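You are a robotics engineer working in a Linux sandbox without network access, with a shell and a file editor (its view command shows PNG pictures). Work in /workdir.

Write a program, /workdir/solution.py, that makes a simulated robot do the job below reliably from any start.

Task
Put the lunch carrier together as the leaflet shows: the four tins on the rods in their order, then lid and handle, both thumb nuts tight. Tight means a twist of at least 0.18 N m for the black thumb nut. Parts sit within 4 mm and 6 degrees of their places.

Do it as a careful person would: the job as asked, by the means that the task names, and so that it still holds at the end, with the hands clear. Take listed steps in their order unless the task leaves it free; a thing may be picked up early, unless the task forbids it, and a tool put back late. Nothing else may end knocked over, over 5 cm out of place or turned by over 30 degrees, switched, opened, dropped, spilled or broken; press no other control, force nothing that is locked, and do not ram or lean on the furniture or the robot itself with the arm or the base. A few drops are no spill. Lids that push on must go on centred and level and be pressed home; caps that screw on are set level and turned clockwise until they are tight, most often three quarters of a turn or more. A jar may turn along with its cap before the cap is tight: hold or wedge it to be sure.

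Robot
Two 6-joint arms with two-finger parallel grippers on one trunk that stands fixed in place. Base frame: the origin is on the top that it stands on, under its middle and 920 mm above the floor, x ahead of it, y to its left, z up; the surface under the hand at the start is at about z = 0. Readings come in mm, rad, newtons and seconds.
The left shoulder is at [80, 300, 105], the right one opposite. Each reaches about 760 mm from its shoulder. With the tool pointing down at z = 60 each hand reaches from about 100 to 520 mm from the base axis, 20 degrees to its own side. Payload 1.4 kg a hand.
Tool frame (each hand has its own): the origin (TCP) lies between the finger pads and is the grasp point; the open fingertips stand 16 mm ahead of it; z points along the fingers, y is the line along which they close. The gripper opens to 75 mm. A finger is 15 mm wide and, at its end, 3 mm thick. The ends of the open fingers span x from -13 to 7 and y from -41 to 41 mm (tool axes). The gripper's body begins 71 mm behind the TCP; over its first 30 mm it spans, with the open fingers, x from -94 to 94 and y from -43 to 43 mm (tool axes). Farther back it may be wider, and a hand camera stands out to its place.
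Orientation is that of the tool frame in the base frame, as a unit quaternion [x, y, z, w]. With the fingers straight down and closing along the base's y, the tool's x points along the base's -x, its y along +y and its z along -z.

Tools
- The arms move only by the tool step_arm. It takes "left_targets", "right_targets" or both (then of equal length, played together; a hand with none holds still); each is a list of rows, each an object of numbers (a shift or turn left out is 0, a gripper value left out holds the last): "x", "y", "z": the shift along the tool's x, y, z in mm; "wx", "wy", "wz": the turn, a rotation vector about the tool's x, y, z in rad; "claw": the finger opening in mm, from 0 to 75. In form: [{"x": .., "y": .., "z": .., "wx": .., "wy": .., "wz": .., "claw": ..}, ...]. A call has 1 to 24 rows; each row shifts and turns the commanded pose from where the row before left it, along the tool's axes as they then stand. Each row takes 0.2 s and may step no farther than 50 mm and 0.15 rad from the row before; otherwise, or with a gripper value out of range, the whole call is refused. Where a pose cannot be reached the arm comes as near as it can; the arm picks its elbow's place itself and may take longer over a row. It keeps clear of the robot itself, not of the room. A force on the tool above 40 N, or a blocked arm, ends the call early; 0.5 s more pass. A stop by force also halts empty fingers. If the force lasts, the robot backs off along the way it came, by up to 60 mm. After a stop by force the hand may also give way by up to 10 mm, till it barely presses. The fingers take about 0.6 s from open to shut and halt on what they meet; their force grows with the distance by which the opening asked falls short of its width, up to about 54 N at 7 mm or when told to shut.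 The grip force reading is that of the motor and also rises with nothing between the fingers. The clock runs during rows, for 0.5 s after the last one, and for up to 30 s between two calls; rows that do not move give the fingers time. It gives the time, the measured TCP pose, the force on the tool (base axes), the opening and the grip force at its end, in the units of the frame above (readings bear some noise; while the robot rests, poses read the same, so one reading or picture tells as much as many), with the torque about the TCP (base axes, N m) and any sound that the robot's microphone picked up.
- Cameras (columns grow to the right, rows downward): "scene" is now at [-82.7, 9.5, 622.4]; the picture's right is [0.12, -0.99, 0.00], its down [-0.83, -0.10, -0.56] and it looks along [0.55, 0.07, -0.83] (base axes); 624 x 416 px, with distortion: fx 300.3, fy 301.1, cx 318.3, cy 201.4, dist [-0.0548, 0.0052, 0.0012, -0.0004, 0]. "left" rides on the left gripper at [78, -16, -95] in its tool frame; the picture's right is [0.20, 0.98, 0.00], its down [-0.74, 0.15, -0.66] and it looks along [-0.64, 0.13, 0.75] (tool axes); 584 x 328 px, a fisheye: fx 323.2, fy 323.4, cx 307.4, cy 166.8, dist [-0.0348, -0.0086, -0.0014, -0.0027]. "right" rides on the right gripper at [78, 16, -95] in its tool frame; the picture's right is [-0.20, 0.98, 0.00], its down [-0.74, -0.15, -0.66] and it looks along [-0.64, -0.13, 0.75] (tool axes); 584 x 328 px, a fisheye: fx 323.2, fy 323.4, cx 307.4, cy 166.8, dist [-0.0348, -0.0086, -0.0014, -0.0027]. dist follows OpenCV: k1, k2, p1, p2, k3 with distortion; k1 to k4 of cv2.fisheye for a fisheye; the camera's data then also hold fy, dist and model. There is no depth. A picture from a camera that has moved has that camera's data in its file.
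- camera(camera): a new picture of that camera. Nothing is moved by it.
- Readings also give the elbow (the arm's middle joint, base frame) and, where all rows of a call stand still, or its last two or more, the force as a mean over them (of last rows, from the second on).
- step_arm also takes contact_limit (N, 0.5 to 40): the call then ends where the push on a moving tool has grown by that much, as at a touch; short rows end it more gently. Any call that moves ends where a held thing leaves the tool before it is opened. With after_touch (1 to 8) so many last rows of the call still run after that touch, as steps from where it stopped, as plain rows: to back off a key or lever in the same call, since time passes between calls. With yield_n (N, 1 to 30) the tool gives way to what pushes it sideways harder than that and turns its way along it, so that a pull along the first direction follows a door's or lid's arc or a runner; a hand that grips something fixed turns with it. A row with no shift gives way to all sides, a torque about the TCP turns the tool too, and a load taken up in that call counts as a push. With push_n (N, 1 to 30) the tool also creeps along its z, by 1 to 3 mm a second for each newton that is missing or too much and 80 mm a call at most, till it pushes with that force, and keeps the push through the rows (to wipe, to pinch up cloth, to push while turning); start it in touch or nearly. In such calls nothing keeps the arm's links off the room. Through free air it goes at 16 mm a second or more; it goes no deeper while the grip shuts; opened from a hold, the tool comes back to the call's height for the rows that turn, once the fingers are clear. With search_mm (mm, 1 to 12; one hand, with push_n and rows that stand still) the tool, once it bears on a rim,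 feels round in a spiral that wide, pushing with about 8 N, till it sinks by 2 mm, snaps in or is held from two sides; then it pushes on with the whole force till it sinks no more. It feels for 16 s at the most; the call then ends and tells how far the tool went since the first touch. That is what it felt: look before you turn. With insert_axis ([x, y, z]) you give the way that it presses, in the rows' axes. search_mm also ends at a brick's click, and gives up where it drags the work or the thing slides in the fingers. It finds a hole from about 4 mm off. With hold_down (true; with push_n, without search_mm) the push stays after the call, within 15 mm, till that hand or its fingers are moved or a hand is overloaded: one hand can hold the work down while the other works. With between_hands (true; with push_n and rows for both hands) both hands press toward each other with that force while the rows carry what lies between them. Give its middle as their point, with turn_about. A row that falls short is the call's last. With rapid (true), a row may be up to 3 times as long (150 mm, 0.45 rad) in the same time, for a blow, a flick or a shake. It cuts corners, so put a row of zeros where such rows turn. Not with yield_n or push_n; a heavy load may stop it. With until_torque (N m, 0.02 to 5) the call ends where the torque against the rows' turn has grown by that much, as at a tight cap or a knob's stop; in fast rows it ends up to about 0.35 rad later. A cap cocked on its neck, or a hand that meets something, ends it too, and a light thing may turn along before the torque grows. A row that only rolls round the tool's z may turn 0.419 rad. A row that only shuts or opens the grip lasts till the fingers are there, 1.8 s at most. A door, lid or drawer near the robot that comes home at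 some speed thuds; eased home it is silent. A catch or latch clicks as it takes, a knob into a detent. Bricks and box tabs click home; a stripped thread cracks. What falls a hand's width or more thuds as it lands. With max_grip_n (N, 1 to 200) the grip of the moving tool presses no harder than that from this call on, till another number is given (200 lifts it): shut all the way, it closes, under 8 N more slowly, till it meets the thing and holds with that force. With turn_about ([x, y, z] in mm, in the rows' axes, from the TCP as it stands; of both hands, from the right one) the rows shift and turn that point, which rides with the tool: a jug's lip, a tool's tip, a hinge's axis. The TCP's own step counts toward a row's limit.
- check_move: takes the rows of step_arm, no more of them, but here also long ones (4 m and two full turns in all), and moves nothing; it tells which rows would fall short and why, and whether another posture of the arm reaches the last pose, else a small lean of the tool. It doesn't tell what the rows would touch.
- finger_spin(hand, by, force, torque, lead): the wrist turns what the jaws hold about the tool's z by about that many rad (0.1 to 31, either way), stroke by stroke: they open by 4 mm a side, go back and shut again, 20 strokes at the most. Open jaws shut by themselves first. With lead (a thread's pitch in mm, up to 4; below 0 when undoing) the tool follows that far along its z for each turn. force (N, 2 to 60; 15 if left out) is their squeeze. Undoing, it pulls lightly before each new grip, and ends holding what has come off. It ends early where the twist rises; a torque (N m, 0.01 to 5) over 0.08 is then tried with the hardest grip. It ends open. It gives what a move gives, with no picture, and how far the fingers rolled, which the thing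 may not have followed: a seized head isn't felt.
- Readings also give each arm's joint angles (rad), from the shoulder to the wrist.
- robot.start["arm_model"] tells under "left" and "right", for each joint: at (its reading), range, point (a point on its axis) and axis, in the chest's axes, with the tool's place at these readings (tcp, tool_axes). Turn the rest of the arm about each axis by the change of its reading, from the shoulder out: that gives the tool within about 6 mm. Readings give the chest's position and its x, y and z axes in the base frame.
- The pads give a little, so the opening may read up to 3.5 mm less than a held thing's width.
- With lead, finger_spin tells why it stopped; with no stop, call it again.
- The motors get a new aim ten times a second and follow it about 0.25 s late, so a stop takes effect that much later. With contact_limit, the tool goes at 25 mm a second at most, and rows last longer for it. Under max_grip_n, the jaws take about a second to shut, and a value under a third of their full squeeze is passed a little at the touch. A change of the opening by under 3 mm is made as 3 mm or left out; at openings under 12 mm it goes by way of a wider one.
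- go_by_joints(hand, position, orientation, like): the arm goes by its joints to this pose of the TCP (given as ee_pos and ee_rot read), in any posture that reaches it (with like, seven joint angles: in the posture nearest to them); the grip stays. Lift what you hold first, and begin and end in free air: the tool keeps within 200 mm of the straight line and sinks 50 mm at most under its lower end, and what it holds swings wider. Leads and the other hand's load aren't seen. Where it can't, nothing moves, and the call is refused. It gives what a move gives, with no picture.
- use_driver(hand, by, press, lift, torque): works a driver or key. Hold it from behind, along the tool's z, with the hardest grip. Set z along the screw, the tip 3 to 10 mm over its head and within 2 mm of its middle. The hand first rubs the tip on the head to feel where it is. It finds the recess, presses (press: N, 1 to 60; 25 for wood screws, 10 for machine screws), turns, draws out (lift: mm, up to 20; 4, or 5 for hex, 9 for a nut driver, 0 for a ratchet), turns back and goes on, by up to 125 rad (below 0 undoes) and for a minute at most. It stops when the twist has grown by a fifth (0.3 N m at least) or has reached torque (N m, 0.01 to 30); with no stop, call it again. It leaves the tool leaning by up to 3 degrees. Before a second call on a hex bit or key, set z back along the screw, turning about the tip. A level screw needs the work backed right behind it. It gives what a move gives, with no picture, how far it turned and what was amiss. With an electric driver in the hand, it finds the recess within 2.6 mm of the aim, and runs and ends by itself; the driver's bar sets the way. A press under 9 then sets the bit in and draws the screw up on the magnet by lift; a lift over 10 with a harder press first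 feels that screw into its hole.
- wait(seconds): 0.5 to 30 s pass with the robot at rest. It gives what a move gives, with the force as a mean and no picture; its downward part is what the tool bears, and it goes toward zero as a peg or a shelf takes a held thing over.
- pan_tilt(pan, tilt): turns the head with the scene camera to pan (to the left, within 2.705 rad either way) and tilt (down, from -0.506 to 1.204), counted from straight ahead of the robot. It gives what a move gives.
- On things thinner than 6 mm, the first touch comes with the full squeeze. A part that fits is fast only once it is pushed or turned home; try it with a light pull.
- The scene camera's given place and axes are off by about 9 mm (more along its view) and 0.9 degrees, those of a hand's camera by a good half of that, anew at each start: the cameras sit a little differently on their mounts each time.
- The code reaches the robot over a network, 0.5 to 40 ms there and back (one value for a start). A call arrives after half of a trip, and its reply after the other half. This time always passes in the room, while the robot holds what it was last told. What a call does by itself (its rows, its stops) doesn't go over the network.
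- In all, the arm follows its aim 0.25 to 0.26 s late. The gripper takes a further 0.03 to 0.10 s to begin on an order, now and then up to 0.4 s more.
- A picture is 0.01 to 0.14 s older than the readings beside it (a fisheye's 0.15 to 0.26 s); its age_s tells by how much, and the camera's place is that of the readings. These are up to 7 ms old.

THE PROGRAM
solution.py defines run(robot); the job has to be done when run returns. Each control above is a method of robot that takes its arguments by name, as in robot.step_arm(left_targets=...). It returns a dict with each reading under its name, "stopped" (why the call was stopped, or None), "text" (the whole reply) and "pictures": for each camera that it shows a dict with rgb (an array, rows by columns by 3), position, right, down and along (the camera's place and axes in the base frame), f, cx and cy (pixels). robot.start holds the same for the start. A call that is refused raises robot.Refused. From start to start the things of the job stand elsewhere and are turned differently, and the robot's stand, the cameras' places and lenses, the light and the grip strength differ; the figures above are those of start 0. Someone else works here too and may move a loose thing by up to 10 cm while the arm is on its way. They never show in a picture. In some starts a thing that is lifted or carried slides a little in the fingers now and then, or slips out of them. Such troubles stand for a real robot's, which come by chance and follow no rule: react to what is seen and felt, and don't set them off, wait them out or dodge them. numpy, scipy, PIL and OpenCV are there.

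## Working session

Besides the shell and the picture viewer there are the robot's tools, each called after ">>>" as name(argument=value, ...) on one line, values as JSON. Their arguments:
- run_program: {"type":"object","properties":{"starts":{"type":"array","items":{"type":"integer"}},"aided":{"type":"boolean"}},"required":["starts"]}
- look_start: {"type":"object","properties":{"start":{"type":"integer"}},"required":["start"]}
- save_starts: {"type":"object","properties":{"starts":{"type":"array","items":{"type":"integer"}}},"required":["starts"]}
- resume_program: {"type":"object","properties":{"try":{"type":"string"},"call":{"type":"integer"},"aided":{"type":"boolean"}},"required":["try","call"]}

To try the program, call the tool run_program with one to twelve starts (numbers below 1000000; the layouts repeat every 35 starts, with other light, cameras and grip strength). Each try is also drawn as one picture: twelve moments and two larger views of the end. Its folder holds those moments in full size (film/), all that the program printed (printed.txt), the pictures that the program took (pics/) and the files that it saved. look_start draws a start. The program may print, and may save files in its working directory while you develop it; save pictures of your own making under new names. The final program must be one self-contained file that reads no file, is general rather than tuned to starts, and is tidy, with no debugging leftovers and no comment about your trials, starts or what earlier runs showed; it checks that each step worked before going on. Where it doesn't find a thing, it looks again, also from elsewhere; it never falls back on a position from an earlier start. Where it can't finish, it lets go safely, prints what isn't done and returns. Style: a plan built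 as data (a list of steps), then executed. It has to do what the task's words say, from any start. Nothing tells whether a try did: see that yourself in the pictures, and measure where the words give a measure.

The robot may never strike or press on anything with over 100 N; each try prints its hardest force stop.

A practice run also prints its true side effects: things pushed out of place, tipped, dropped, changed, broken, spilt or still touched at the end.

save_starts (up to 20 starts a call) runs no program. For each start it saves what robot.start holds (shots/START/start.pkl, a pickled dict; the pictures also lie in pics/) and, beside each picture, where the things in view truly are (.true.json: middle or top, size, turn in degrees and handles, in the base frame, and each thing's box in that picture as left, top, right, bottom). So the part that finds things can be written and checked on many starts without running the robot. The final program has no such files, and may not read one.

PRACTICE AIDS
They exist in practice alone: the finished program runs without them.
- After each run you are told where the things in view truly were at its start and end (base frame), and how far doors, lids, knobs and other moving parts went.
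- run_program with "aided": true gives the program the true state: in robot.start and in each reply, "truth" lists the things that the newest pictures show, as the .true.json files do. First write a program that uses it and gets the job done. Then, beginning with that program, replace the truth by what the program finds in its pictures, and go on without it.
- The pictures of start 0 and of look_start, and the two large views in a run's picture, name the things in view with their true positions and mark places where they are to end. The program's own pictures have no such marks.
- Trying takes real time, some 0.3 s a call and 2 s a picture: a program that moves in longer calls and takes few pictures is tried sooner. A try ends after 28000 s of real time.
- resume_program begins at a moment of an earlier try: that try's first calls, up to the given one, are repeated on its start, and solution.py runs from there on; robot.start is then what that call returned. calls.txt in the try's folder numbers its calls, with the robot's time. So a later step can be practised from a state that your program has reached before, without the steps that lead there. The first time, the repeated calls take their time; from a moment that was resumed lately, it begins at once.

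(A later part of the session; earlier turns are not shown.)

View /workdir/dev/m1.png

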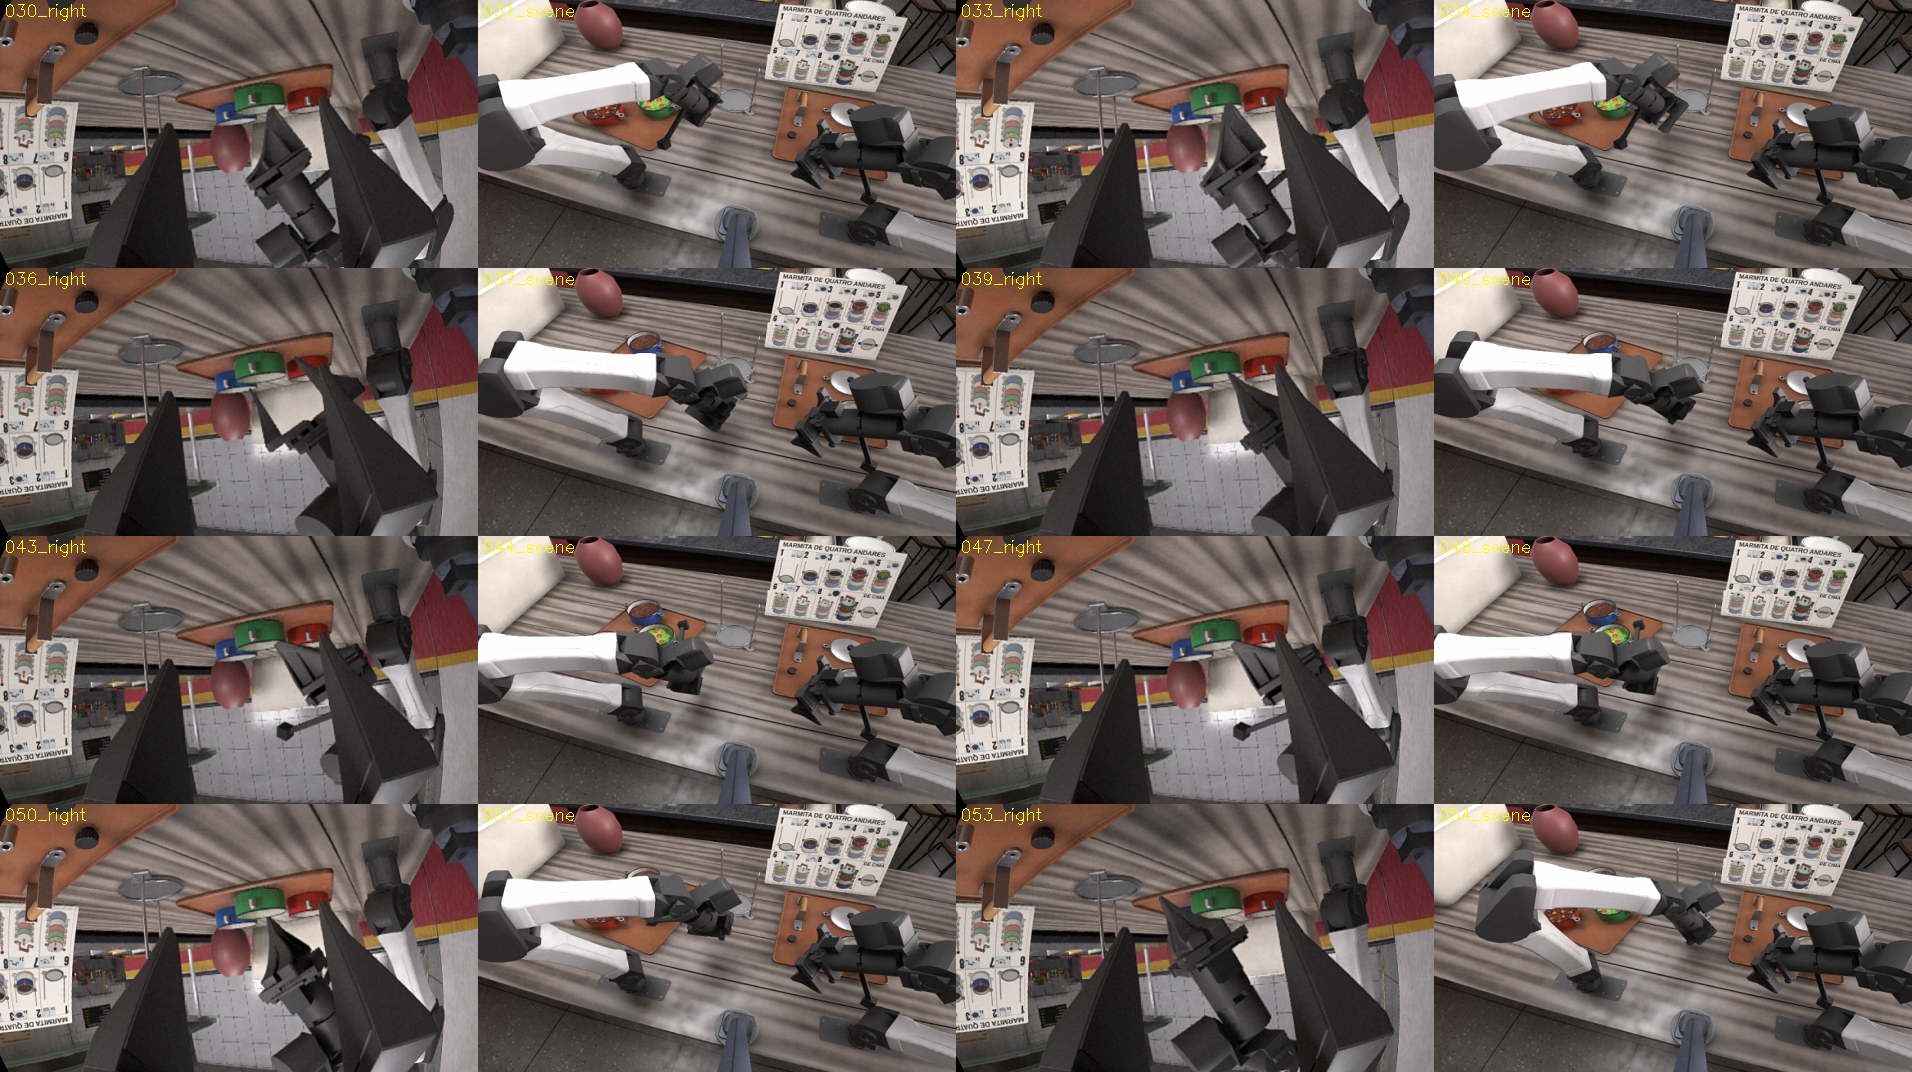

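```bash
cd /workdir; ls -la . dev runs; cat dev/kin.py dev/fitmodel.py dev/geo0.py
```

```text
.:
total 36
drwxr-xr-x  7 agent agent 4096 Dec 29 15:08 .
drwxr-xr-x 22 root  root  4096 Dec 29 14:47 ..
drwxr-xr-x  2 agent agent 4096 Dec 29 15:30 dev
drwxr-xr-x  2 agent agent 4096 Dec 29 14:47 pics
drwxr-xr-x 10 agent agent 4096 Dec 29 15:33 runs
drwxr-xr-x 42 agent agent 4096 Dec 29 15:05 shots
-rw-r--r--  1 agent agent 6401 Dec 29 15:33 solution.py
drwxr-xr-x  3 agent agent 4096 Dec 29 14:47 start0

dev:
total 35744
drwxr-xr-x 2 agent agent    4096 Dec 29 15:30 .
drwxr-xr-x 7 agent agent    4096 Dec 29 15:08 ..
-rw-r--r-- 1 agent agent    1801 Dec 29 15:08 base0.py
-rw-r--r-- 1 agent agent    2973 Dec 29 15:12 base1.py
-rw-r--r-- 1 agent agent    3843 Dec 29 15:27 base2.py
-rw-r--r-- 1 agent agent    4775 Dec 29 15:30 base3.py
-rw-r--r-- 1 agent agent     975 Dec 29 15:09 crop.py
-rw-r--r-- 1 agent agent    3444 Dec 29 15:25 fitmodel.py
-rw-r--r-- 1 agent agent    1185 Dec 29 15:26 fm2.py
-rw-r--r-- 1 agent agent    1858 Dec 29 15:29 fm3.py
-rw-r--r-- 1 agent agent    2359 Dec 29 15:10 geo0.py
-rw-r--r-- 1 agent agent    2389 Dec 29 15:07 kin.py
-rw-r--r-- 1 agent agent     881 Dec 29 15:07 kin0.py
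-rw-r--r-- 1 agent agent 4811890 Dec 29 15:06 leaf.png
-rw-r--r-- 1 agent agent 3487919 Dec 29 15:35 m1.png
-rw-r--r-- 1 agent agent 3586578 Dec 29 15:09 m2.png
-rw-r--r-- 1 agent agent     525 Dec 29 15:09 mont.py
-rw-r--r-- 1 agent agent     429 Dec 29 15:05 overview.py
-rw-r--r-- 1 agent agent     190 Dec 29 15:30 par.py
-rw-r--r-- 1 agent agent    7541 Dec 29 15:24 sfm.py
-rw-r--r-- 1 agent agent 1533945 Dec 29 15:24 sfm_005_start3_left.pkl
-rw-r--r-- 1 agent agent 1527827 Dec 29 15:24 sfm_005_start3_right.pkl
-rw-r--r-- 1 agent agent 1542978 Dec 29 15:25 sfm_005_start42_left.pkl
-rw-r--r-- 1 agent agent 1539404 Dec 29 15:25 sfm_005_start42_right.pkl
-rw-r--r-- 1 agent agent 1533811 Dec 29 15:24 sfm_005_start5_left.pkl
-rw-r--r-- 1 agent agent 1531450 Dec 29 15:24 sfm_005_start5_right.pkl
-rw-r--r-- 1 agent agent     817 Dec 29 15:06 sheet.py
-rw-r--r-- 1 agent agent 3886660 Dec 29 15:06 sheet0.png
-rw-r--r-- 1 agent agent 3818525 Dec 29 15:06 sheet1.png
-rw-r--r-- 1 agent agent 3782421 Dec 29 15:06 sheet2.png
-rw-r--r-- 1 agent agent 3911107 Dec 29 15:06 sheet3.png
-rw-r--r-- 1 agent agent     361 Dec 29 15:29 steps.py

runs:
total 40
drwxr-xr-x 10 agent agent 4096 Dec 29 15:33 .
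drwxr-xr-x  7 agent agent 4096 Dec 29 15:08 ..
drwxr-xr-x  3 agent agent 4096 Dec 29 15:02 002_start1
drwxr-xr-x  4 agent agent 4096 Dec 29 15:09 004_start0
drwxr-xr-x  4 agent agent 4096 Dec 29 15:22 005_start3
drwxr-xr-x  4 agent agent 4096 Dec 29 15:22 005_start42
drwxr-xr-x  4 agent agent 4096 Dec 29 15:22 005_start5
drwxr-xr-x  4 agent agent 4096 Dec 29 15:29 006_start23
drwxr-xr-x  4 agent agent 4096 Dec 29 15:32 007_start3
drwxr-xr-x  4 agent agent 4096 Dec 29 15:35 008_start3
import numpy as np, math
from scipy.spatial.transform import Rotation as Rot
BASE={'left':np.array([60.,300.]),'right':np.array([60.,-300.])}
L1,L2,A2=264.,math.hypot(245,60),math.atan2(60,245)
LO=np.array([-2.583,-1.536,0.035,-1.536,0.035,-2.059]); HI=np.array([3.019,2.059,3.054,1.536,3.107,2.059])
def ik(hand,p,R):
    """joint angles (6) or None; left mirrored"""
    W=p-R@np.array([44.,0,166.4])
    d=W[:2]-BASE[hand]; az=math.atan2(d[1],d[0]); r=math.hypot(*d)
    er=np.array([math.cos(az),math.sin(az),0]); el=np.array([-math.sin(az),math.cos(az),0])
    z=R[:,2]; lat=math.asin(np.clip(z@el,-1,1)); th=math.atan2(z@er,-z[2])
    u=r-73.9*math.sin(th)-20; v=W[2]+73.9*math.cos(th)-105
    D=math.hypot(u,v)
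    if D>L1+L2 or D<40: return None
    q2=math.atan2(u,v)-math.acos((L1*L1+D*D-L2*L2)/(2*L1*D))
    q4=math.pi-math.acos((L1*L1+L2*L2-D*D)/(2*L1*L2))+A2
    q5=math.pi-th-q2-q4
    x0=-(er*math.cos(th)+np.array([0,0,math.sin(th)])); y0=np.cross(z,x0)
    roll=math.atan2(R[:,0]@y0,R[:,0]@x0)
    s=1 if hand=='right' else -1
    return np.array([s*az,q2,q4,q5,math.pi/2-s*lat,s*roll])
def margin(hand,p,R):
    q=ik(hand,p,R)
    if q is None: return -1
    lo=LO.copy(); lo[2]=A2
    return float(min((q-lo).min(),(HI-q).min()))
def tool(az,tilt,roll=0.):
    """fingers lean by tilt towards azimuth az; roll about tool z"""
    return (Rot.from_euler('z',az)*Rot.from_euler('y',math.pi-tilt)*Rot.from_euler('z',roll)).as_matrix()
if __name__=='__main__':
    import pickle
    np.set_printoptions(precision=3,suppress=True)
    for s in (0,1):
        d=pickle.load(open(f'shots/{s}/start.pkl','rb'))
        for h in ('left','right'):
            print(ik(h,np.array(d[h+'_ee_pos']),Rot.from_quat(d[h+'_ee_rot']).as_matrix()),d[h+'_joint angles'])
    import kin0
    for h in ('left','right'):
        m=d['arm_model'][h]; q=[.3,.2,0,1.4,1.,1.2,.7]
        o,p,R=kin0.fk_all(m,q); print(ik(h,p+[0,0,105],R))
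    for roll in (0,90,115):
      print('roll',roll)
      for z in (20,50,100,150,200,220,240,260,300):
        row=[]
        for r in range(150,760,50):
            ok=[t for t in range(-40,91) if margin('left',np.array([60+r,300,z]),tool(0,math.radians(t),math.radians(roll)))>0.04]
            row.append(f'{ok[0]:3d}..{ok[-1]:2d}' if ok else '   -   ')
        print(z,'\t',' '.join(row))
    print('\t',' '.join(f'{r:7d}' for r in range(150,760,50)))
import numpy as np, pickle, math, sys
from scipy.spatial.transform import Rotation as Rot
from scipy.optimize import least_squares
from kin import *
np.set_printoptions(precision=2,suppress=True,linewidth=200)
def rx(a): c,s=math.cos(a),math.sin(a); return np.array([[1,0,0],[0,c,-s],[0,s,c]])
def ry(a): c,s=math.cos(a),math.sin(a); return np.array([[c,0,s],[0,1,0],[-s,0,c]])
def rz(a): c,s=math.cos(a),math.sin(a); return np.array([[c,-s,0],[s,c,0],[0,0,1]])
def canon(h,q):
    s=1 if h=='right' else -1
    return np.array([s*q[0],q[1],q[2],q[3],s*(math.pi/2-q[4]),s*q[5]])
def fk(h,q,full=False):
    p=np.array([*BASE[h],105.]); R=rz(q[0]); P=[p]; A=[R[:,2]]
    p=p+R@[20,0,0]; P.append(p); A.append(R[:,1]); R=R@ry(q[1])
    p=p+R@[0,0,264]; P.append(p); A.append(R[:,1]); R=R@ry(q[2]-math.pi/2)
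    p=p+R@[245,0,60]; P.append(p); A.append(R[:,1]); R=R@ry(q[3]+math.pi/2)
    p=p+R@[0,0,73.9]; P.append(p); A.append(-R[:,0]); R=R@rx(-q[4])
    P.append(p); A.append(R[:,2]); R=R@rz(q[5])
    p=p+R@[44,0,166.4]
    return (p,R,np.array(P),np.array(A)) if full else (p,R)
def grav(h,q):
    p,R,P,A=fk(h,q,True)
    pts=[(P[1]+P[2])/2,(P[2]+P[3])/2,(P[3]+P[4])/2,P[4]+R[:,2]*10,p+R@[-40,0,-90]]; ms=[1.2,1.0,.45,.4,.7]
    return np.array([sum(m*9.81e-3*np.cross(x-P[j],[0,0,-1])@A[j] for k,(x,m) in enumerate(zip(pts,ms)) if k+1>=j) for j in range(6)])
def load(run,h):
    d=pickle.load(open(f'dev/sfm_{run}_{h}.pkl','rb'))
    pt=np.array([l[h+'_ee_pos'] for l in d['last']]); Rt=Rot.from_quat([l[h+'_ee_rot'] for l in d['last']]).as_matrix()
    Rc=Rot.from_matrix(Rt.transpose(0,2,1)@d['R0']).mean().as_matrix(); pc=np.einsum('nji,nj->ni',Rt,d['c0']-pt).mean(0)
    Rt=d['R0']@Rc.T; pt=d['c0']-Rt@pc
    d['q']=np.array([canon(h,ik(h,p,R)) for p,R in zip(pt,Rt)]); d['Rc']=Rc; d['pc']=pc; d['tau']=np.array([grav(h,q) for q in d['q']])
    d['qr']=np.array([canon(h,np.delete(l[h+'_joint angles'],2)) for l in d['last']])
    return d
def fit(d,h,feats,name,show=False):
    # feats: list of (joint, values)
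    n=len(d['q']); ok=d['cnt']>50
    def res(x):
        q=d['q'].copy()
        for k,(j,v) in enumerate(feats): q[:,j]+=x[13+k]*v
        G=Rot.from_rotvec(x[:3]).as_matrix(); Rc=Rot.from_rotvec(x[7:10]).as_matrix()@d['Rc']; pc=d['pc']+x[10:13]; o=d['cs'].mean(0)
        T=[fk(h,a) for a in q]; R=np.array([t[1] for t in T]); c=np.array([t[0] for t in T])+R@pc
        return Rot.from_matrix(G@d['Rs']@(R@Rc).transpose(0,2,1)).as_rotvec(),(d['cs']-o)@G.T*(1+x[6])+o+x[3:6]-c
    def f(x):
        a,b=res(x); return np.r_[a[ok].ravel()/.001,b[ok].ravel()/.5,x[13:]/.1,x[7:10]/.012,x[10:13]/5]
    s=least_squares(f,np.zeros(13+len(feats)),x_scale='jac',loss='soft_l1'); a,b=res(s.x)
    print(f'  {name:10s} rot rms deg',np.degrees(a[ok].std(0)),'pos',b[ok].std(0),'cam',np.degrees(s.x[7:10]),s.x[10:13],'\n          par',np.degrees(s.x[13:]))
    return s.x,a,b
if __name__=='__main__':
  for run in sys.argv[1:]:
    for h in ('left','right'):
        d=load(run,h); one=np.ones(len(d['q']))
        print(run,h,'pc',d['pc'],'Rc',np.round(d['Rc'],4).tolist(),'dq',np.degrees((d['q']-d['qr']).mean(0)),np.degrees((d['q']-d['qr']).std(0)))
        off=[(j,one) for j in range(1,6)]
        fit(d,h,[],'none')
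        fit(d,h,off,'offsets')
        gr=[(j,d['tau'][:,j]) for j in range(1,6)]
        fit(d,h,off+gr,'+gravity')
        x,a,b=fit(d,h,off+gr+[(j,d['q'][:,j]-d['q'][:,j].mean()) for j in range(6)],'+gain')
import numpy as np, cv2, pickle, math
from scipy.spatial.transform import Rotation as Rot
np.set_printoptions(precision=2,suppress=True,linewidth=200)
def proj_c(pic,X):
    r=np.hypot(X[:,0],X[:,1]); th=np.arctan2(r,X[:,2]); k=pic['dist']; t2=th*th
    d=th*(1+t2*(k[0]+t2*(k[1]+t2*(k[2]+t2*k[3]))))/np.maximum(r,1e-9)
    uv=np.stack([pic['f']*X[:,0]*d+pic['cx'],pic['fy']*X[:,1]*d+pic['cy']],1); uv[th>1.2]=np.nan
    return uv
def camR(pic):
    M=np.stack([pic['right'],pic['down'],pic['along']],1); u,s,v=np.linalg.svd(M); return u@v
def proj(pic,P,R=None,c=None):
    R=camR(pic) if R is None else R; c=pic['position'] if c is None else c
    return proj_c(pic,(np.asarray(P,float)-c)@R)
def circ(r,z,x=0,y=0,n=60):
    a=np.linspace(0,2*np.pi,n); return np.stack([x+r*np.cos(a),y+r*np.sin(a),np.full(n,float(z))],1)
def seg(a,b,n=12): return np.linspace(np.array(a,float),np.array(b,float),n)
def wire(t):
    n=t['name']; L=[]
    if 'tray' in n:
        a,b=t['size'][0]/2,t['size'][1]/2; L=[seg((a,b,14),(a,-b,14)),seg((a,-b,14),(-a,-b,14)),seg((-a,-b,14),(-a,b,14)),seg((-a,b,14),(a,b,14))]
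    elif n.endswith('tin'): L=[circ(61,52),circ(9,42,80),circ(9,42,-80)]
    elif 'frame' in n: L=[circ(66,3),seg((80,0,0),(80,0,222)),seg((-80,0,0),(-80,0,222))]
    elif 'lid' in n: L=[circ(62,3),circ(9,8,80),circ(9,8,-80),circ(10,31)]
    elif 'handle' in n: L=[circ(12,5,80),circ(12,5,-80),seg((-45,0,54),(45,0,54))]
    elif 'nut' in n: L=[circ(13.5,18)]
    R=Rot.from_euler('z',t['yaw'],degrees=True).as_matrix(); o=np.array([*t['centre'][:2],t['foot_top_z'][0]])
    return [l@R.T+o for l in L]
def draw(im,uv,col=(0,255,255),s=1):
    for a,b in zip(uv[:-1],uv[1:]):
        if np.isfinite(a).all() and np.isfinite(b).all(): cv2.line(im,tuple(np.round(((a+.5)*s-.5)*16).astype(int)),tuple(np.round(((b+.5)*s-.5)*16).astype(int)),col,1,cv2.LINE_AA,4)
if __name__=='__main__':
    ims=[]
    for s in (0,2,3,5,6,8):
        d=pickle.load(open(f'shots/{s}/start.pkl','rb'))
        import json; T=json.load(open(f'shots/{s}/pics/000_scene.true.json'))['things']
        for h in ('left','right'):
            p=d['pictures'][h]; im=p['rgb'][:,:,::-1].copy()
            for t in T:
                for l in wire(t): draw(im,proj(p,l))
            ims.append(im)
    cv2.imwrite('dev/m1.png',np.vstack([np.hstack(ims[i:i+3]) for i in range(0,12,3)]))
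```

```bash
cd /workdir; cat dev/sfm.py; cat dev/base3.py; cat solution.py | tail -80
```

```text
import numpy as np, cv2, pickle, math, sys, time
from scipy.spatial.transform import Rotation as Rot
import scipy.sparse as sp, scipy.sparse.linalg as spl
from geo0 import *
def rays(pic,uv):
    x=(uv[:,0]-pic['cx'])/pic['f']; y=(uv[:,1]-pic['cy'])/pic['fy']; d=np.hypot(x,y); th=d.copy(); k=pic['dist']
    for _ in range(12):
        t2=th*th; th=d/(1+t2*(k[0]+t2*(k[1]+t2*(k[2]+t2*k[3]))))
    s=np.sin(th)/np.maximum(d,1e-9); return np.stack([x*s,y*s,np.cos(th)],1)
def skew(v):
    S=np.zeros(v.shape[:-1]+(3,3)); S[...,0,1]=-v[...,2];S[...,0,2]=v[...,1];S[...,1,0]=v[...,2];S[...,1,2]=-v[...,0];S[...,2,0]=-v[...,1];S[...,2,1]=v[...,0]; return S
def features(pics):
    G=np.stack([cv2.cvtColor(p['rgb'],cv2.COLOR_RGB2GRAY) for p in pics])
    med=np.percentile(G,50,axis=0); mask=(cv2.GaussianBlur(med,(0,0),1.5)<45).astype(np.uint8)
    mask[:90]=0
    n,lab=cv2.connectedComponents(mask); 
    sift=cv2.SIFT_create(1500,contrastThreshold=0.015,enable_precise_upscale=True)
    left=pics[0]['hand']=='left'
    m=np.full(G[0].shape,255,np.uint8)
    polyL=[[(205,90),(232,95),(205,328),(130,328),(50,250)],[(375,120),(405,120),(500,240),(520,328),(280,328),(290,295),(350,295)]]
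    for P in polyL:
        P=np.array(P); 
        if not left: P=np.stack([612-P[:,0],P[:,1]-8],1)
        cv2.fillPoly(m,[P.astype(np.int32)],0)
    m[295:]=0; m=cv2.erode(m,np.ones((13,13),np.uint8))
    F=[]
    for p,g in zip(pics,G):
        g=(255*(g/255.)**.7).astype(np.uint8)
        k,d=sift.detectAndCompute(g,m); uv=np.array([x.pt for x in k]); sz=np.array([x.size for x in k])
        b=rays(p,uv); ok=(np.hypot(uv[:,0]-p['cx'],uv[:,1]-p['cy'])<310)&(sz<9)
        d=np.sqrt(d/d.sum(1,keepdims=True))
        F.append((uv[ok],b[ok],d[ok].astype(np.float32)))
    return F
def match(F,Rs,cs,tol):
    M={}
    for i in range(len(F)):
        for j in range(i):
            if Rs[i][:,2]@Rs[j][:,2]<.4: continue
            S=F[i][2]@F[j][2].T
            a=S.argmax(1); bk=S.argmax(0); s1=S.max(1); S[np.arange(len(a)),a]=0; s2=S.max(1)
            ok=(bk[a]==np.arange(len(a)))&(np.sqrt(np.maximum(2-2*s1,0))<.78*np.sqrt(np.maximum(2-2*s2,0)))
            ii=np.nonzero(ok)[0]; jj=a[ii]
            u=F[i][1][ii]@Rs[i].T; v=F[j][1][jj]@Rs[j].T; t=cs[j]-cs[i]
            if np.linalg.norm(t)<15: e=np.linalg.norm(u-v,axis=1)*.3
            else:
                t=t/np.linalg.norm(t); e=np.abs(np.cross(u,v)@t)/np.maximum(np.linalg.norm(np.cross(t,u),axis=1),.2)
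                e[(u-v)@t<-tol]=1
            k=e<tol
            if k.sum()>=6 and k.mean()>.3: M[i,j]=(ii[k],jj[k])
    return M
def refine_pairs(F,M,R0,c0,its=15):
    n=len(F); Rs=R0.copy(); cs=c0.copy()
    I=np.concatenate([np.full(len(m[0]),i) for (i,j),m in M.items()]); J=np.concatenate([np.full(len(m[0]),j) for (i,j),m in M.items()])
    A=np.concatenate([F[i][1][m[0]] for (i,j),m in M.items()]); B=np.concatenate([F[j][1][m[1]] for (i,j),m in M.items()])
    k=np.linalg.norm(c0[I]-c0[J],axis=1)>40; I,J,A,B=I[k],J[k],A[k],B[k]
    for it in range(its):
        u=np.einsum('nij,nj->ni',Rs[I],A); v=np.einsum('nij,nj->ni',Rs[J],B); t=cs[J]-cs[I]; L=np.linalg.norm(t,axis=1,keepdims=True); t=t/L
        nrm=np.sqrt((np.cross(t,u)**2).sum(1)+(np.cross(t,v)**2).sum(1))+.05
        uv=np.cross(u,v); e=(uv*t).sum(1)
        Ju=np.cross(u,np.cross(v,t)); Jv=np.cross(v,np.cross(t,u)); Jt=(uv-e[:,None]*t)/L
        e=e/nrm; sc=max(.0015,.04*.65**it); w=1/(1+(e/sc)**2)/nrm/sc
        rows=np.repeat(np.arange(len(e)),12); cols=np.concatenate([6*I[:,None]+np.arange(6),6*J[:,None]+np.arange(6)],1).ravel()
        Jm=sp.csr_matrix(((np.concatenate([Ju,-Jt,Jv,Jt],1)*w[:,None]).ravel(),(rows,cols)),shape=(len(e),6*n))
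        pw=np.tile([1/.05]*3+[1/5.]*3,n); d=np.concatenate([Rot.from_matrix(Rs@R0.transpose(0,2,1)).as_rotvec(),cs-c0],1).ravel()
        x=-np.linalg.solve((Jm.T@Jm).toarray()+np.diag(pw**2),Jm.T@(e*nrm*w)+pw**2*d).reshape(n,6)
        Rs=Rot.from_rotvec(x[:,:3]).as_matrix()@Rs; cs=cs+x[:,3:]
    print('pairs',len(e),'median px',np.median(np.abs(e))*323)
    return Rs,cs
def tracks(F,M):
    par={}
    def find(x):
        while par.setdefault(x,x)!=x: par[x]=par[par[x]]; x=par[x]
        return x
    for (i,j),(a,b) in M.items():
        for x,y in zip(a,b): par[find((i,x))]=find((j,y))
    T={}
    for x in list(par): T.setdefault(find(x),[]).append(x)
    return [t for t in T.values() if len(t)>=3 and len({i for i,_ in t})==len(t)]
def ba(F,T,Rs,cs,R0,c0,its=14):
    n=len(F); I=np.array([i for t in T for i,_ in t]); K=np.array([k for k,t in enumerate(T) for _ in t]); B=np.array([F[i][1][a] for t in T for i,a in t]); m=len(T)
    u=np.einsum('nij,nj->ni',Rs[I],B); o=cs.mean(0)
    # homogeneous points: direction d (unit) and inverse depth rho from o
    X=np.zeros((m,4))
    P=np.eye(3)-u[:,:,None]*u[:,None,:]; Q=np.concatenate([P,-np.einsum('nij,nj->ni',P,(cs[I]-o)/300)[:,:,None]],2)
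    H=np.zeros((m,4,4)); np.add.at(H,K,Q.transpose(0,2,1)@Q); X=np.linalg.eigh(H)[1][:,:,0]
    sg=np.zeros(m); np.add.at(sg,K,((X[K,:3]-X[K,3:]*(cs[I]-o)/300)*u).sum(1)); X*=np.sign(sg)[:,None]
    for it in range(its):
        u=np.einsum('nij,nj->ni',Rs[I],B); cc=(cs[I]-o)/300
        v=X[K,:3]-X[K,3:]*cc; L=np.linalg.norm(v,axis=1); v=v/L[:,None]; r=v-u; P=(np.eye(3)-v[:,:,None]*v[:,None,:])/L[:,None,None]
        Jp=np.concatenate([P,-np.einsum('nij,nj->ni',P,cc)[:,:,None]],2); Jc=np.concatenate([skew(u),-P*X[K,3][:,None,None]/300],2)
        e=np.linalg.norm(r,axis=1); sc=max(.0015,.006*.7**it); w=1/(1+(e/sc)**2)/.001
        Jp*=w[:,None,None]; Jc*=w[:,None,None]; r*=w[:,None]
        V=np.zeros((m,4,4)); np.add.at(V,K,Jp.transpose(0,2,1)@Jp); V+=1e6*X[:,:,None]*X[:,None,:]+10*np.eye(4); Vi=np.linalg.inv(V)
        gp=np.zeros((m,4)); np.add.at(gp,K,np.einsum('nij,ni->nj',Jp,r))
        U=np.zeros((n,6,6)); np.add.at(U,I,Jc.transpose(0,2,1)@Jc); gc=np.zeros((n,6)); np.add.at(gc,I,np.einsum('nij,ni->nj',Jc,r))
        Wb=Jc.transpose(0,2,1)@Jp
        W=sp.coo_matrix((Wb.ravel(),(np.repeat(6*I[:,None]+np.arange(6),4).ravel(),np.tile(4*K[:,None]+np.arange(4),6).ravel())),shape=(6*n,4*m)).tocsr()
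        Vs=sp.bsr_matrix((Vi,np.arange(m),np.arange(m+1)))
        S=sp.block_diag(list(U)).toarray()-(W@Vs@W.T).toarray(); g=gc.ravel()-W@(Vs@gp.ravel())
        pw=np.tile([1/.1]*3+[1/10.]*3,n); d=np.concatenate([Rot.from_matrix(Rs@R0.transpose(0,2,1)).as_rotvec(),cs-c0],1).ravel()
        x=-np.linalg.solve(S+np.diag(pw**2),g+pw**2*d)
        X-=(Vs@(gp.ravel()+W.T@x)).reshape(m,4); X/=np.linalg.norm(X,axis=1,keepdims=True); x=x.reshape(n,6)
        Rs=Rot.from_rotvec(x[:,:3]).as_matrix()@Rs; cs=cs+x[:,3:]
    print('ba obs',len(e),'pts',m,'median px',np.median(e)*323)
    return Rs,cs,S,o+300*X[:,:3]/X[:,3:],np.bincount(I,e<.003,n)
if __name__=='__main__':
  for run in sys.argv[1:]:
    L=pickle.load(open(f'runs/{run}/log.pkl','rb'))
    for h in ('left','right'):
        E=[l for l in L if l['cam']==h and l['tag'] in('cal','rep')]
        pics=[dict(l['pictures'][h],hand=h) for l in E]; t=time.time()
        F=features(pics); R0=np.array([camR(p) for p in pics]); c0=np.array([p['position'] for p in pics])
        M=match(F,R0,c0,.12); Rs,cs=refine_pairs(F,M,R0,c0)
        M=match(F,Rs,cs,.012); Rs,cs=refine_pairs(F,M,R0,c0,20); M=match(F,Rs,cs,.005)
        Rs,cs,S,X,cnt=ba(F,tracks(F,M),Rs,cs,R0,c0); print(cnt.astype(int),time.time()-t)
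        pickle.dump(dict(Rs=Rs,cs=cs,S=S,X=X,cnt=cnt,R0=R0,c0=c0,last=[l['last'] for l in E],tag=[l['tag'] for l in E]),open(f'dev/sfm_{run}_{h}.pkl','wb'))
import math, pickle, time
import numpy as np
from scipy.spatial.transform import Rotation as Rot
np.set_printoptions(precision=2,suppress=True,linewidth=200)
D=math.radians
def tool(az,tilt,roll=0.):
    return (Rot.from_euler('z',az)*Rot.from_euler('y',math.pi-tilt)*Rot.from_euler('z',roll)).as_matrix()
class Bot:
    def __init__(s,robot):
        s.r=robot; s.last=robot.start; s.cmd={}; s.log=[]
        for h in ('left','right'): s.cmd[h]=s.pose(h)
    def pose(s,h): return np.array(s.last[h+'_ee_pos'],float),Rot.from_quat(s.last[h+'_ee_rot']).as_matrix()
    def move(s,h,p,R=None,claw=None,step=40,turn=.12,still=0,**kw):
        p0,R0=s.cmd[h]; p=np.array(p,float); R=R0 if R is None else R
        w=Rot.from_matrix(R0.T@R).as_rotvec()
        n=max(1,math.ceil(np.linalg.norm(p-p0)/step),math.ceil(np.linalg.norm(w)/turn))
        rows=[]
        for i in range(n):
            Ri=R0@Rot.from_rotvec(w*i/n).as_matrix(); d=Ri.T@(p-p0)/n
            rows.append(dict(x=d[0],y=d[1],z=d[2],wx=w[0]/n,wy=w[1]/n,wz=w[2]/n))
        if claw is not None: rows[0]['claw']=claw
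        rows+=[{'x':0}]*still
        rows=[{k:float(v) for k,v in r.items()} for r in rows]
        for i in range(0,len(rows),24):
            s.last=s.r.step_arm(**{h+'_targets':rows[i:i+24]},**kw)
        s.cmd[h]=(p,R)
        pm,Rm=s.pose(h)
        print(h,'to',p,'err',pm-p,np.degrees(Rot.from_matrix(Rm@R.T).as_rotvec()),'F',s.last[h+'_force'],s.last['stopped'],'t',s.last['time_s'])
        return s.last
    def snap(s,cam,tag=''):
        r=s.r.camera(camera=cam)
        d=dict(r); d['pictures']={cam:dict(r['pictures'][cam])}; d['tag']=tag; d['cam']=cam; d['last']={k:v for k,v in s.last.items() if k!='pictures'}
        s.log.append(d); return r
    def save(s): pickle.dump(s.log,open('log.pkl','wb'))
BASE={'left':np.array([60.,300.]),'right':np.array([60.,-300.])}
L1,L2,A2=264.,math.hypot(245,60),math.atan2(60,245)
LO=np.array([-2.583,-1.536,0.035,-1.536,0.035,-2.059]); HI=np.array([3.019,2.059,3.054,1.536,3.107,2.059])
def ik(hand,p,R):
    """joint angles (6) or None; left mirrored"""
    W=p-R@np.array([44.,0,166.4])
    d=W[:2]-BASE[hand]; az=math.atan2(d[1],d[0]); r=math.hypot(*d)
    er=np.array([math.cos(az),math.sin(az),0]); el=np.array([-math.sin(az),math.cos(az),0])
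    z=R[:,2]; lat=math.asin(np.clip(z@el,-1,1)); th=math.atan2(z@er,-z[2])
    u=r-73.9*math.sin(th)-20; v=W[2]+73.9*math.cos(th)-105
    D=math.hypot(u,v)
    if D>L1+L2 or D<40: return None
    q2=math.atan2(u,v)-math.acos((L1*L1+D*D-L2*L2)/(2*L1*D))
    q4=math.pi-math.acos((L1*L1+L2*L2-D*D)/(2*L1*L2))+A2
    q5=math.pi-th-q2-q4
    x0=-(er*math.cos(th)+np.array([0,0,math.sin(th)])); y0=np.cross(z,x0)
    roll=math.atan2(R[:,0]@y0,R[:,0]@x0)
    s=1 if hand=='right' else -1
    return np.array([s*az,q2,q4,q5,math.pi/2-s*lat,s*roll])
def margin(hand,p,R):
    q=ik(hand,p,R)
    if q is None: return -1
    lo=LO.copy(); lo[2]=A2
    return float(min((q-lo).min(),(HI-q).min()))
def rx(a): c,s=math.cos(a),math.sin(a); return np.array([[1,0,0],[0,c,-s],[0,s,c]])
def ry(a): c,s=math.cos(a),math.sin(a); return np.array([[c,0,s],[0,1,0],[-s,0,c]])
def rz(a): c,s=math.cos(a),math.sin(a); return np.array([[c,-s,0],[s,c,0],[0,0,1]])
def canon(h,q):
    s=1 if h=='right' else -1
    return np.array([s*q[0],q[1],q[2],q[3],s*(math.pi/2-q[4]),s*q[5]])
def fk(h,q,full=False):
    p=np.array([*BASE[h],105.]); R=rz(q[0]); P=[p]; A=[R[:,2]]
    p=p+R@[20,0,0]; P.append(p); A.append(R[:,1]); R=R@ry(q[1])
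    p=p+R@[0,0,264]; P.append(p); A.append(R[:,1]); R=R@ry(q[2]-math.pi/2)
    p=p+R@[245,0,60]; P.append(p); A.append(R[:,1]); R=R@ry(q[3]+math.pi/2)
    p=p+R@[0,0,73.9]; P.append(p); A.append(-R[:,0]); R=R@rx(-q[4])
    P.append(p); A.append(R[:,2]); R=R@rz(q[5])
    p=p+R@[44,0,166.4]
    return (p,R,np.array(P),np.array(A)) if full else (p,R)
def grav(h,q):
    p,R,P,A=fk(h,q,True)
    pts=[(P[1]+P[2])/2,(P[2]+P[3])/2,(P[3]+P[4])/2,P[4]+R[:,2]*10,p+R@[-40,0,-90]]; ms=[1.2,1.0,.45,.4,.7]
    return np.array([sum(m*9.81e-3*np.cross(x-P[j],[0,0,-1])@A[j] for k,(x,m) in enumerate(zip(pts,ms)) if k+1>=j) for j in range(6)])
import numpy as np
# offsets (deg) from the SfM fit, for experiments only
OFF={3:{'left':[0,.42,.03,-2.12,-3.52,4.91],'right':[0,.21,-.22,-.4,-1.43,1.31]}}
K=np.array([0,.05,.07,.25,1.1,0])
def nom(h,p,R):
    q=canon(h,ik(h,np.array(p,float),R)); return fk(h,q-np.radians(OFF[3][h]+K*grav(h,q)))
def go(b,h,p,R,**kw):
    r=b.move(h,*nom(h,p,R),**kw); print('     open',r[h+'_opening'],'grip',r[h+'_gripper_force'],'T',r[h+'_torque'], [l for l in r['text'].split('\n') if not l.startswith(('left_','right_','chest','head','time','left joints','right joints'))]); return r
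def th(b,name):
    return [t for t in b.last['truth'] if name in t['name']]
        r=s.r.camera(camera=cam)
        d=dict(r); d['pictures']={cam:dict(r['pictures'][cam])}; d['tag']=tag; d['cam']=cam; d['last']={k:v for k,v in s.last.items() if k!='pictures'}
        s.log.append(d); return r
    def save(s): pickle.dump(s.log,open('log.pkl','wb'))
BASE={'left':np.array([60.,300.]),'right':np.array([60.,-300.])}
L1,L2,A2=264.,math.hypot(245,60),math.atan2(60,245)
LO=np.array([-2.583,-1.536,0.035,-1.536,0.035,-2.059]); HI=np.array([3.019,2.059,3.054,1.536,3.107,2.059])
def ik(hand,p,R):
    """joint angles (6) or None; left mirrored"""
    W=p-R@np.array([44.,0,166.4])
    d=W[:2]-BASE[hand]; az=math.atan2(d[1],d[0]); r=math.hypot(*d)
    er=np.array([math.cos(az),math.sin(az),0]); el=np.array([-math.sin(az),math.cos(az),0])
    z=R[:,2]; lat=math.asin(np.clip(z@el,-1,1)); th=math.atan2(z@er,-z[2])
    u=r-73.9*math.sin(th)-20; v=W[2]+73.9*math.cos(th)-105
    D=math.hypot(u,v)
    if D>L1+L2 or D<40: return None
    q2=math.atan2(u,v)-math.acos((L1*L1+D*D-L2*L2)/(2*L1*D))
    q4=math.pi-math.acos((L1*L1+L2*L2-D*D)/(2*L1*L2))+A2
    q5=math.pi-th-q2-q4
    x0=-(er*math.cos(th)+np.array([0,0,math.sin(th)])); y0=np.cross(z,x0)
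    roll=math.atan2(R[:,0]@y0,R[:,0]@x0)
    s=1 if hand=='right' else -1
    return np.array([s*az,q2,q4,q5,math.pi/2-s*lat,s*roll])
def margin(hand,p,R):
    q=ik(hand,p,R)
    if q is None: return -1
    lo=LO.copy(); lo[2]=A2
    return float(min((q-lo).min(),(HI-q).min()))
def rx(a): c,s=math.cos(a),math.sin(a); return np.array([[1,0,0],[0,c,-s],[0,s,c]])
def ry(a): c,s=math.cos(a),math.sin(a); return np.array([[c,0,s],[0,1,0],[-s,0,c]])
def rz(a): c,s=math.cos(a),math.sin(a); return np.array([[c,-s,0],[s,c,0],[0,0,1]])
def canon(h,q):
    s=1 if h=='right' else -1
    return np.array([s*q[0],q[1],q[2],q[3],s*(math.pi/2-q[4]),s*q[5]])
def fk(h,q,full=False):
    p=np.array([*BASE[h],105.]); R=rz(q[0]); P=[p]; A=[R[:,2]]
    p=p+R@[20,0,0]; P.append(p); A.append(R[:,1]); R=R@ry(q[1])
    p=p+R@[0,0,264]; P.append(p); A.append(R[:,1]); R=R@ry(q[2]-math.pi/2)
    p=p+R@[245,0,60]; P.append(p); A.append(R[:,1]); R=R@ry(q[3]+math.pi/2)
    p=p+R@[0,0,73.9]; P.append(p); A.append(-R[:,0]); R=R@rx(-q[4])
    P.append(p); A.append(R[:,2]); R=R@rz(q[5])
    p=p+R@[44,0,166.4]
    return (p,R,np.array(P),np.array(A)) if full else (p,R)
def grav(h,q):
    p,R,P,A=fk(h,q,True)
    pts=[(P[1]+P[2])/2,(P[2]+P[3])/2,(P[3]+P[4])/2,P[4]+R[:,2]*10,p+R@[-40,0,-90]]; ms=[1.2,1.0,.45,.4,.7]
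    return np.array([sum(m*9.81e-3*np.cross(x-P[j],[0,0,-1])@A[j] for k,(x,m) in enumerate(zip(pts,ms)) if k+1>=j) for j in range(6)])
import numpy as np
# offsets (deg) from the SfM fit, for experiments only
OFF={3:{'left':[0,.42,.03,-2.12,-3.52,4.91],'right':[0,.21,-.22,-.4,-1.43,1.31]}}
K=np.array([0,.05,.07,.25,1.1,0])
def nom(h,p,R):
    q=canon(h,ik(h,np.array(p,float),R)); return fk(h,q-np.radians(OFF[3][h]+K*grav(h,q)))
def go(b,h,p,R,**kw):
    r=b.move(h,*nom(h,p,R),**kw); print('     open',r[h+'_opening'],'grip',r[h+'_gripper_force'],'T',r[h+'_torque'], [l for l in r['text'].split('\n') if not l.startswith(('left_','right_','chest','head','time','left joints','right joints'))]); return r
def th(b,name):
    return [t for t in b.last['truth'] if name in t['name']]
def run(robot):
    b=Bot(robot); h='left'
    T={t['name']:t for t in robot.start['truth']}
    go(b,h,[390,297,150],tool(0,D(10)))
    go(b,'right',[390,-297,150],tool(0,D(10)))
    go(b,'right',[260,-110,170],tool(D(75),D(35)),claw=0)
    t=T['lunch carrier frame']; c=np.array([*t['centre'][:2],0]); u=np.array([math.cos(D(t['yaw'])),math.sin(D(t['yaw'])),0]); rod=c+80*u
    R=tool(D(-55),D(62))
    go(b,h,[250,200,130],tool(D(-40),D(55)),claw=50)
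    go(b,h,rod+[-30,45,80],R,still=3); b.snap(h)
    go(b,h,rod+[-3,4,70],R,step=10,still=3); b.snap(h)
    go(b,h,rod+[-3,4,70],R,claw=0,still=6); b.snap(h)
    go(b,h,rod+[0,0,85],R,step=5,still=4); b.snap(h); r=b.snap('right'); print([x for x in r['truth'] if 'frame' in x['name']])
    R=tool(D(-15),D(62))
    go(b,h,rod+[60,-10,85],R,step=10,turn=.06,still=4); b.snap(h); r=b.snap('right'); print([x for x in r['truth'] if 'frame' in x['name']])
    go(b,h,rod+[60,-10,69],R,step=4,still=4); r=b.snap('right'); print([x for x in r['truth'] if 'frame' in x['name']])
    go(b,h,rod+[60,-10,69],R,claw=50,still=4)
    go(b,h,rod+[0,20,90],R,step=10); b.snap(h)
    go(b,h,[250,200,130],tool(D(-30),D(40)),claw=0)
    go(b,'right',[170,-110,150],tool(D(70),D(45),D(0)),claw=75)
    for az,ti,ro,cl,p in ((-30,30,0,0,[240,150,100]),(-30,30,0,75,[240,150,100]),(-30,30,90,75,[220,120,100]),(-30,30,90,0,[220,120,100]),(-30,30,-90,0,[240,190,100]),(-30,30,45,0,[240,150,100]),(-30,30,-45,0,[240,170,100]),(-30,40,0,0,[330,210,60])):
        go(b,h,p,tool(D(az),D(ti),D(ro)),claw=cl,still=8); b.snap('right','shape'); b.snap('scene','shape')
    b.save(); print('\n'*2000)
```

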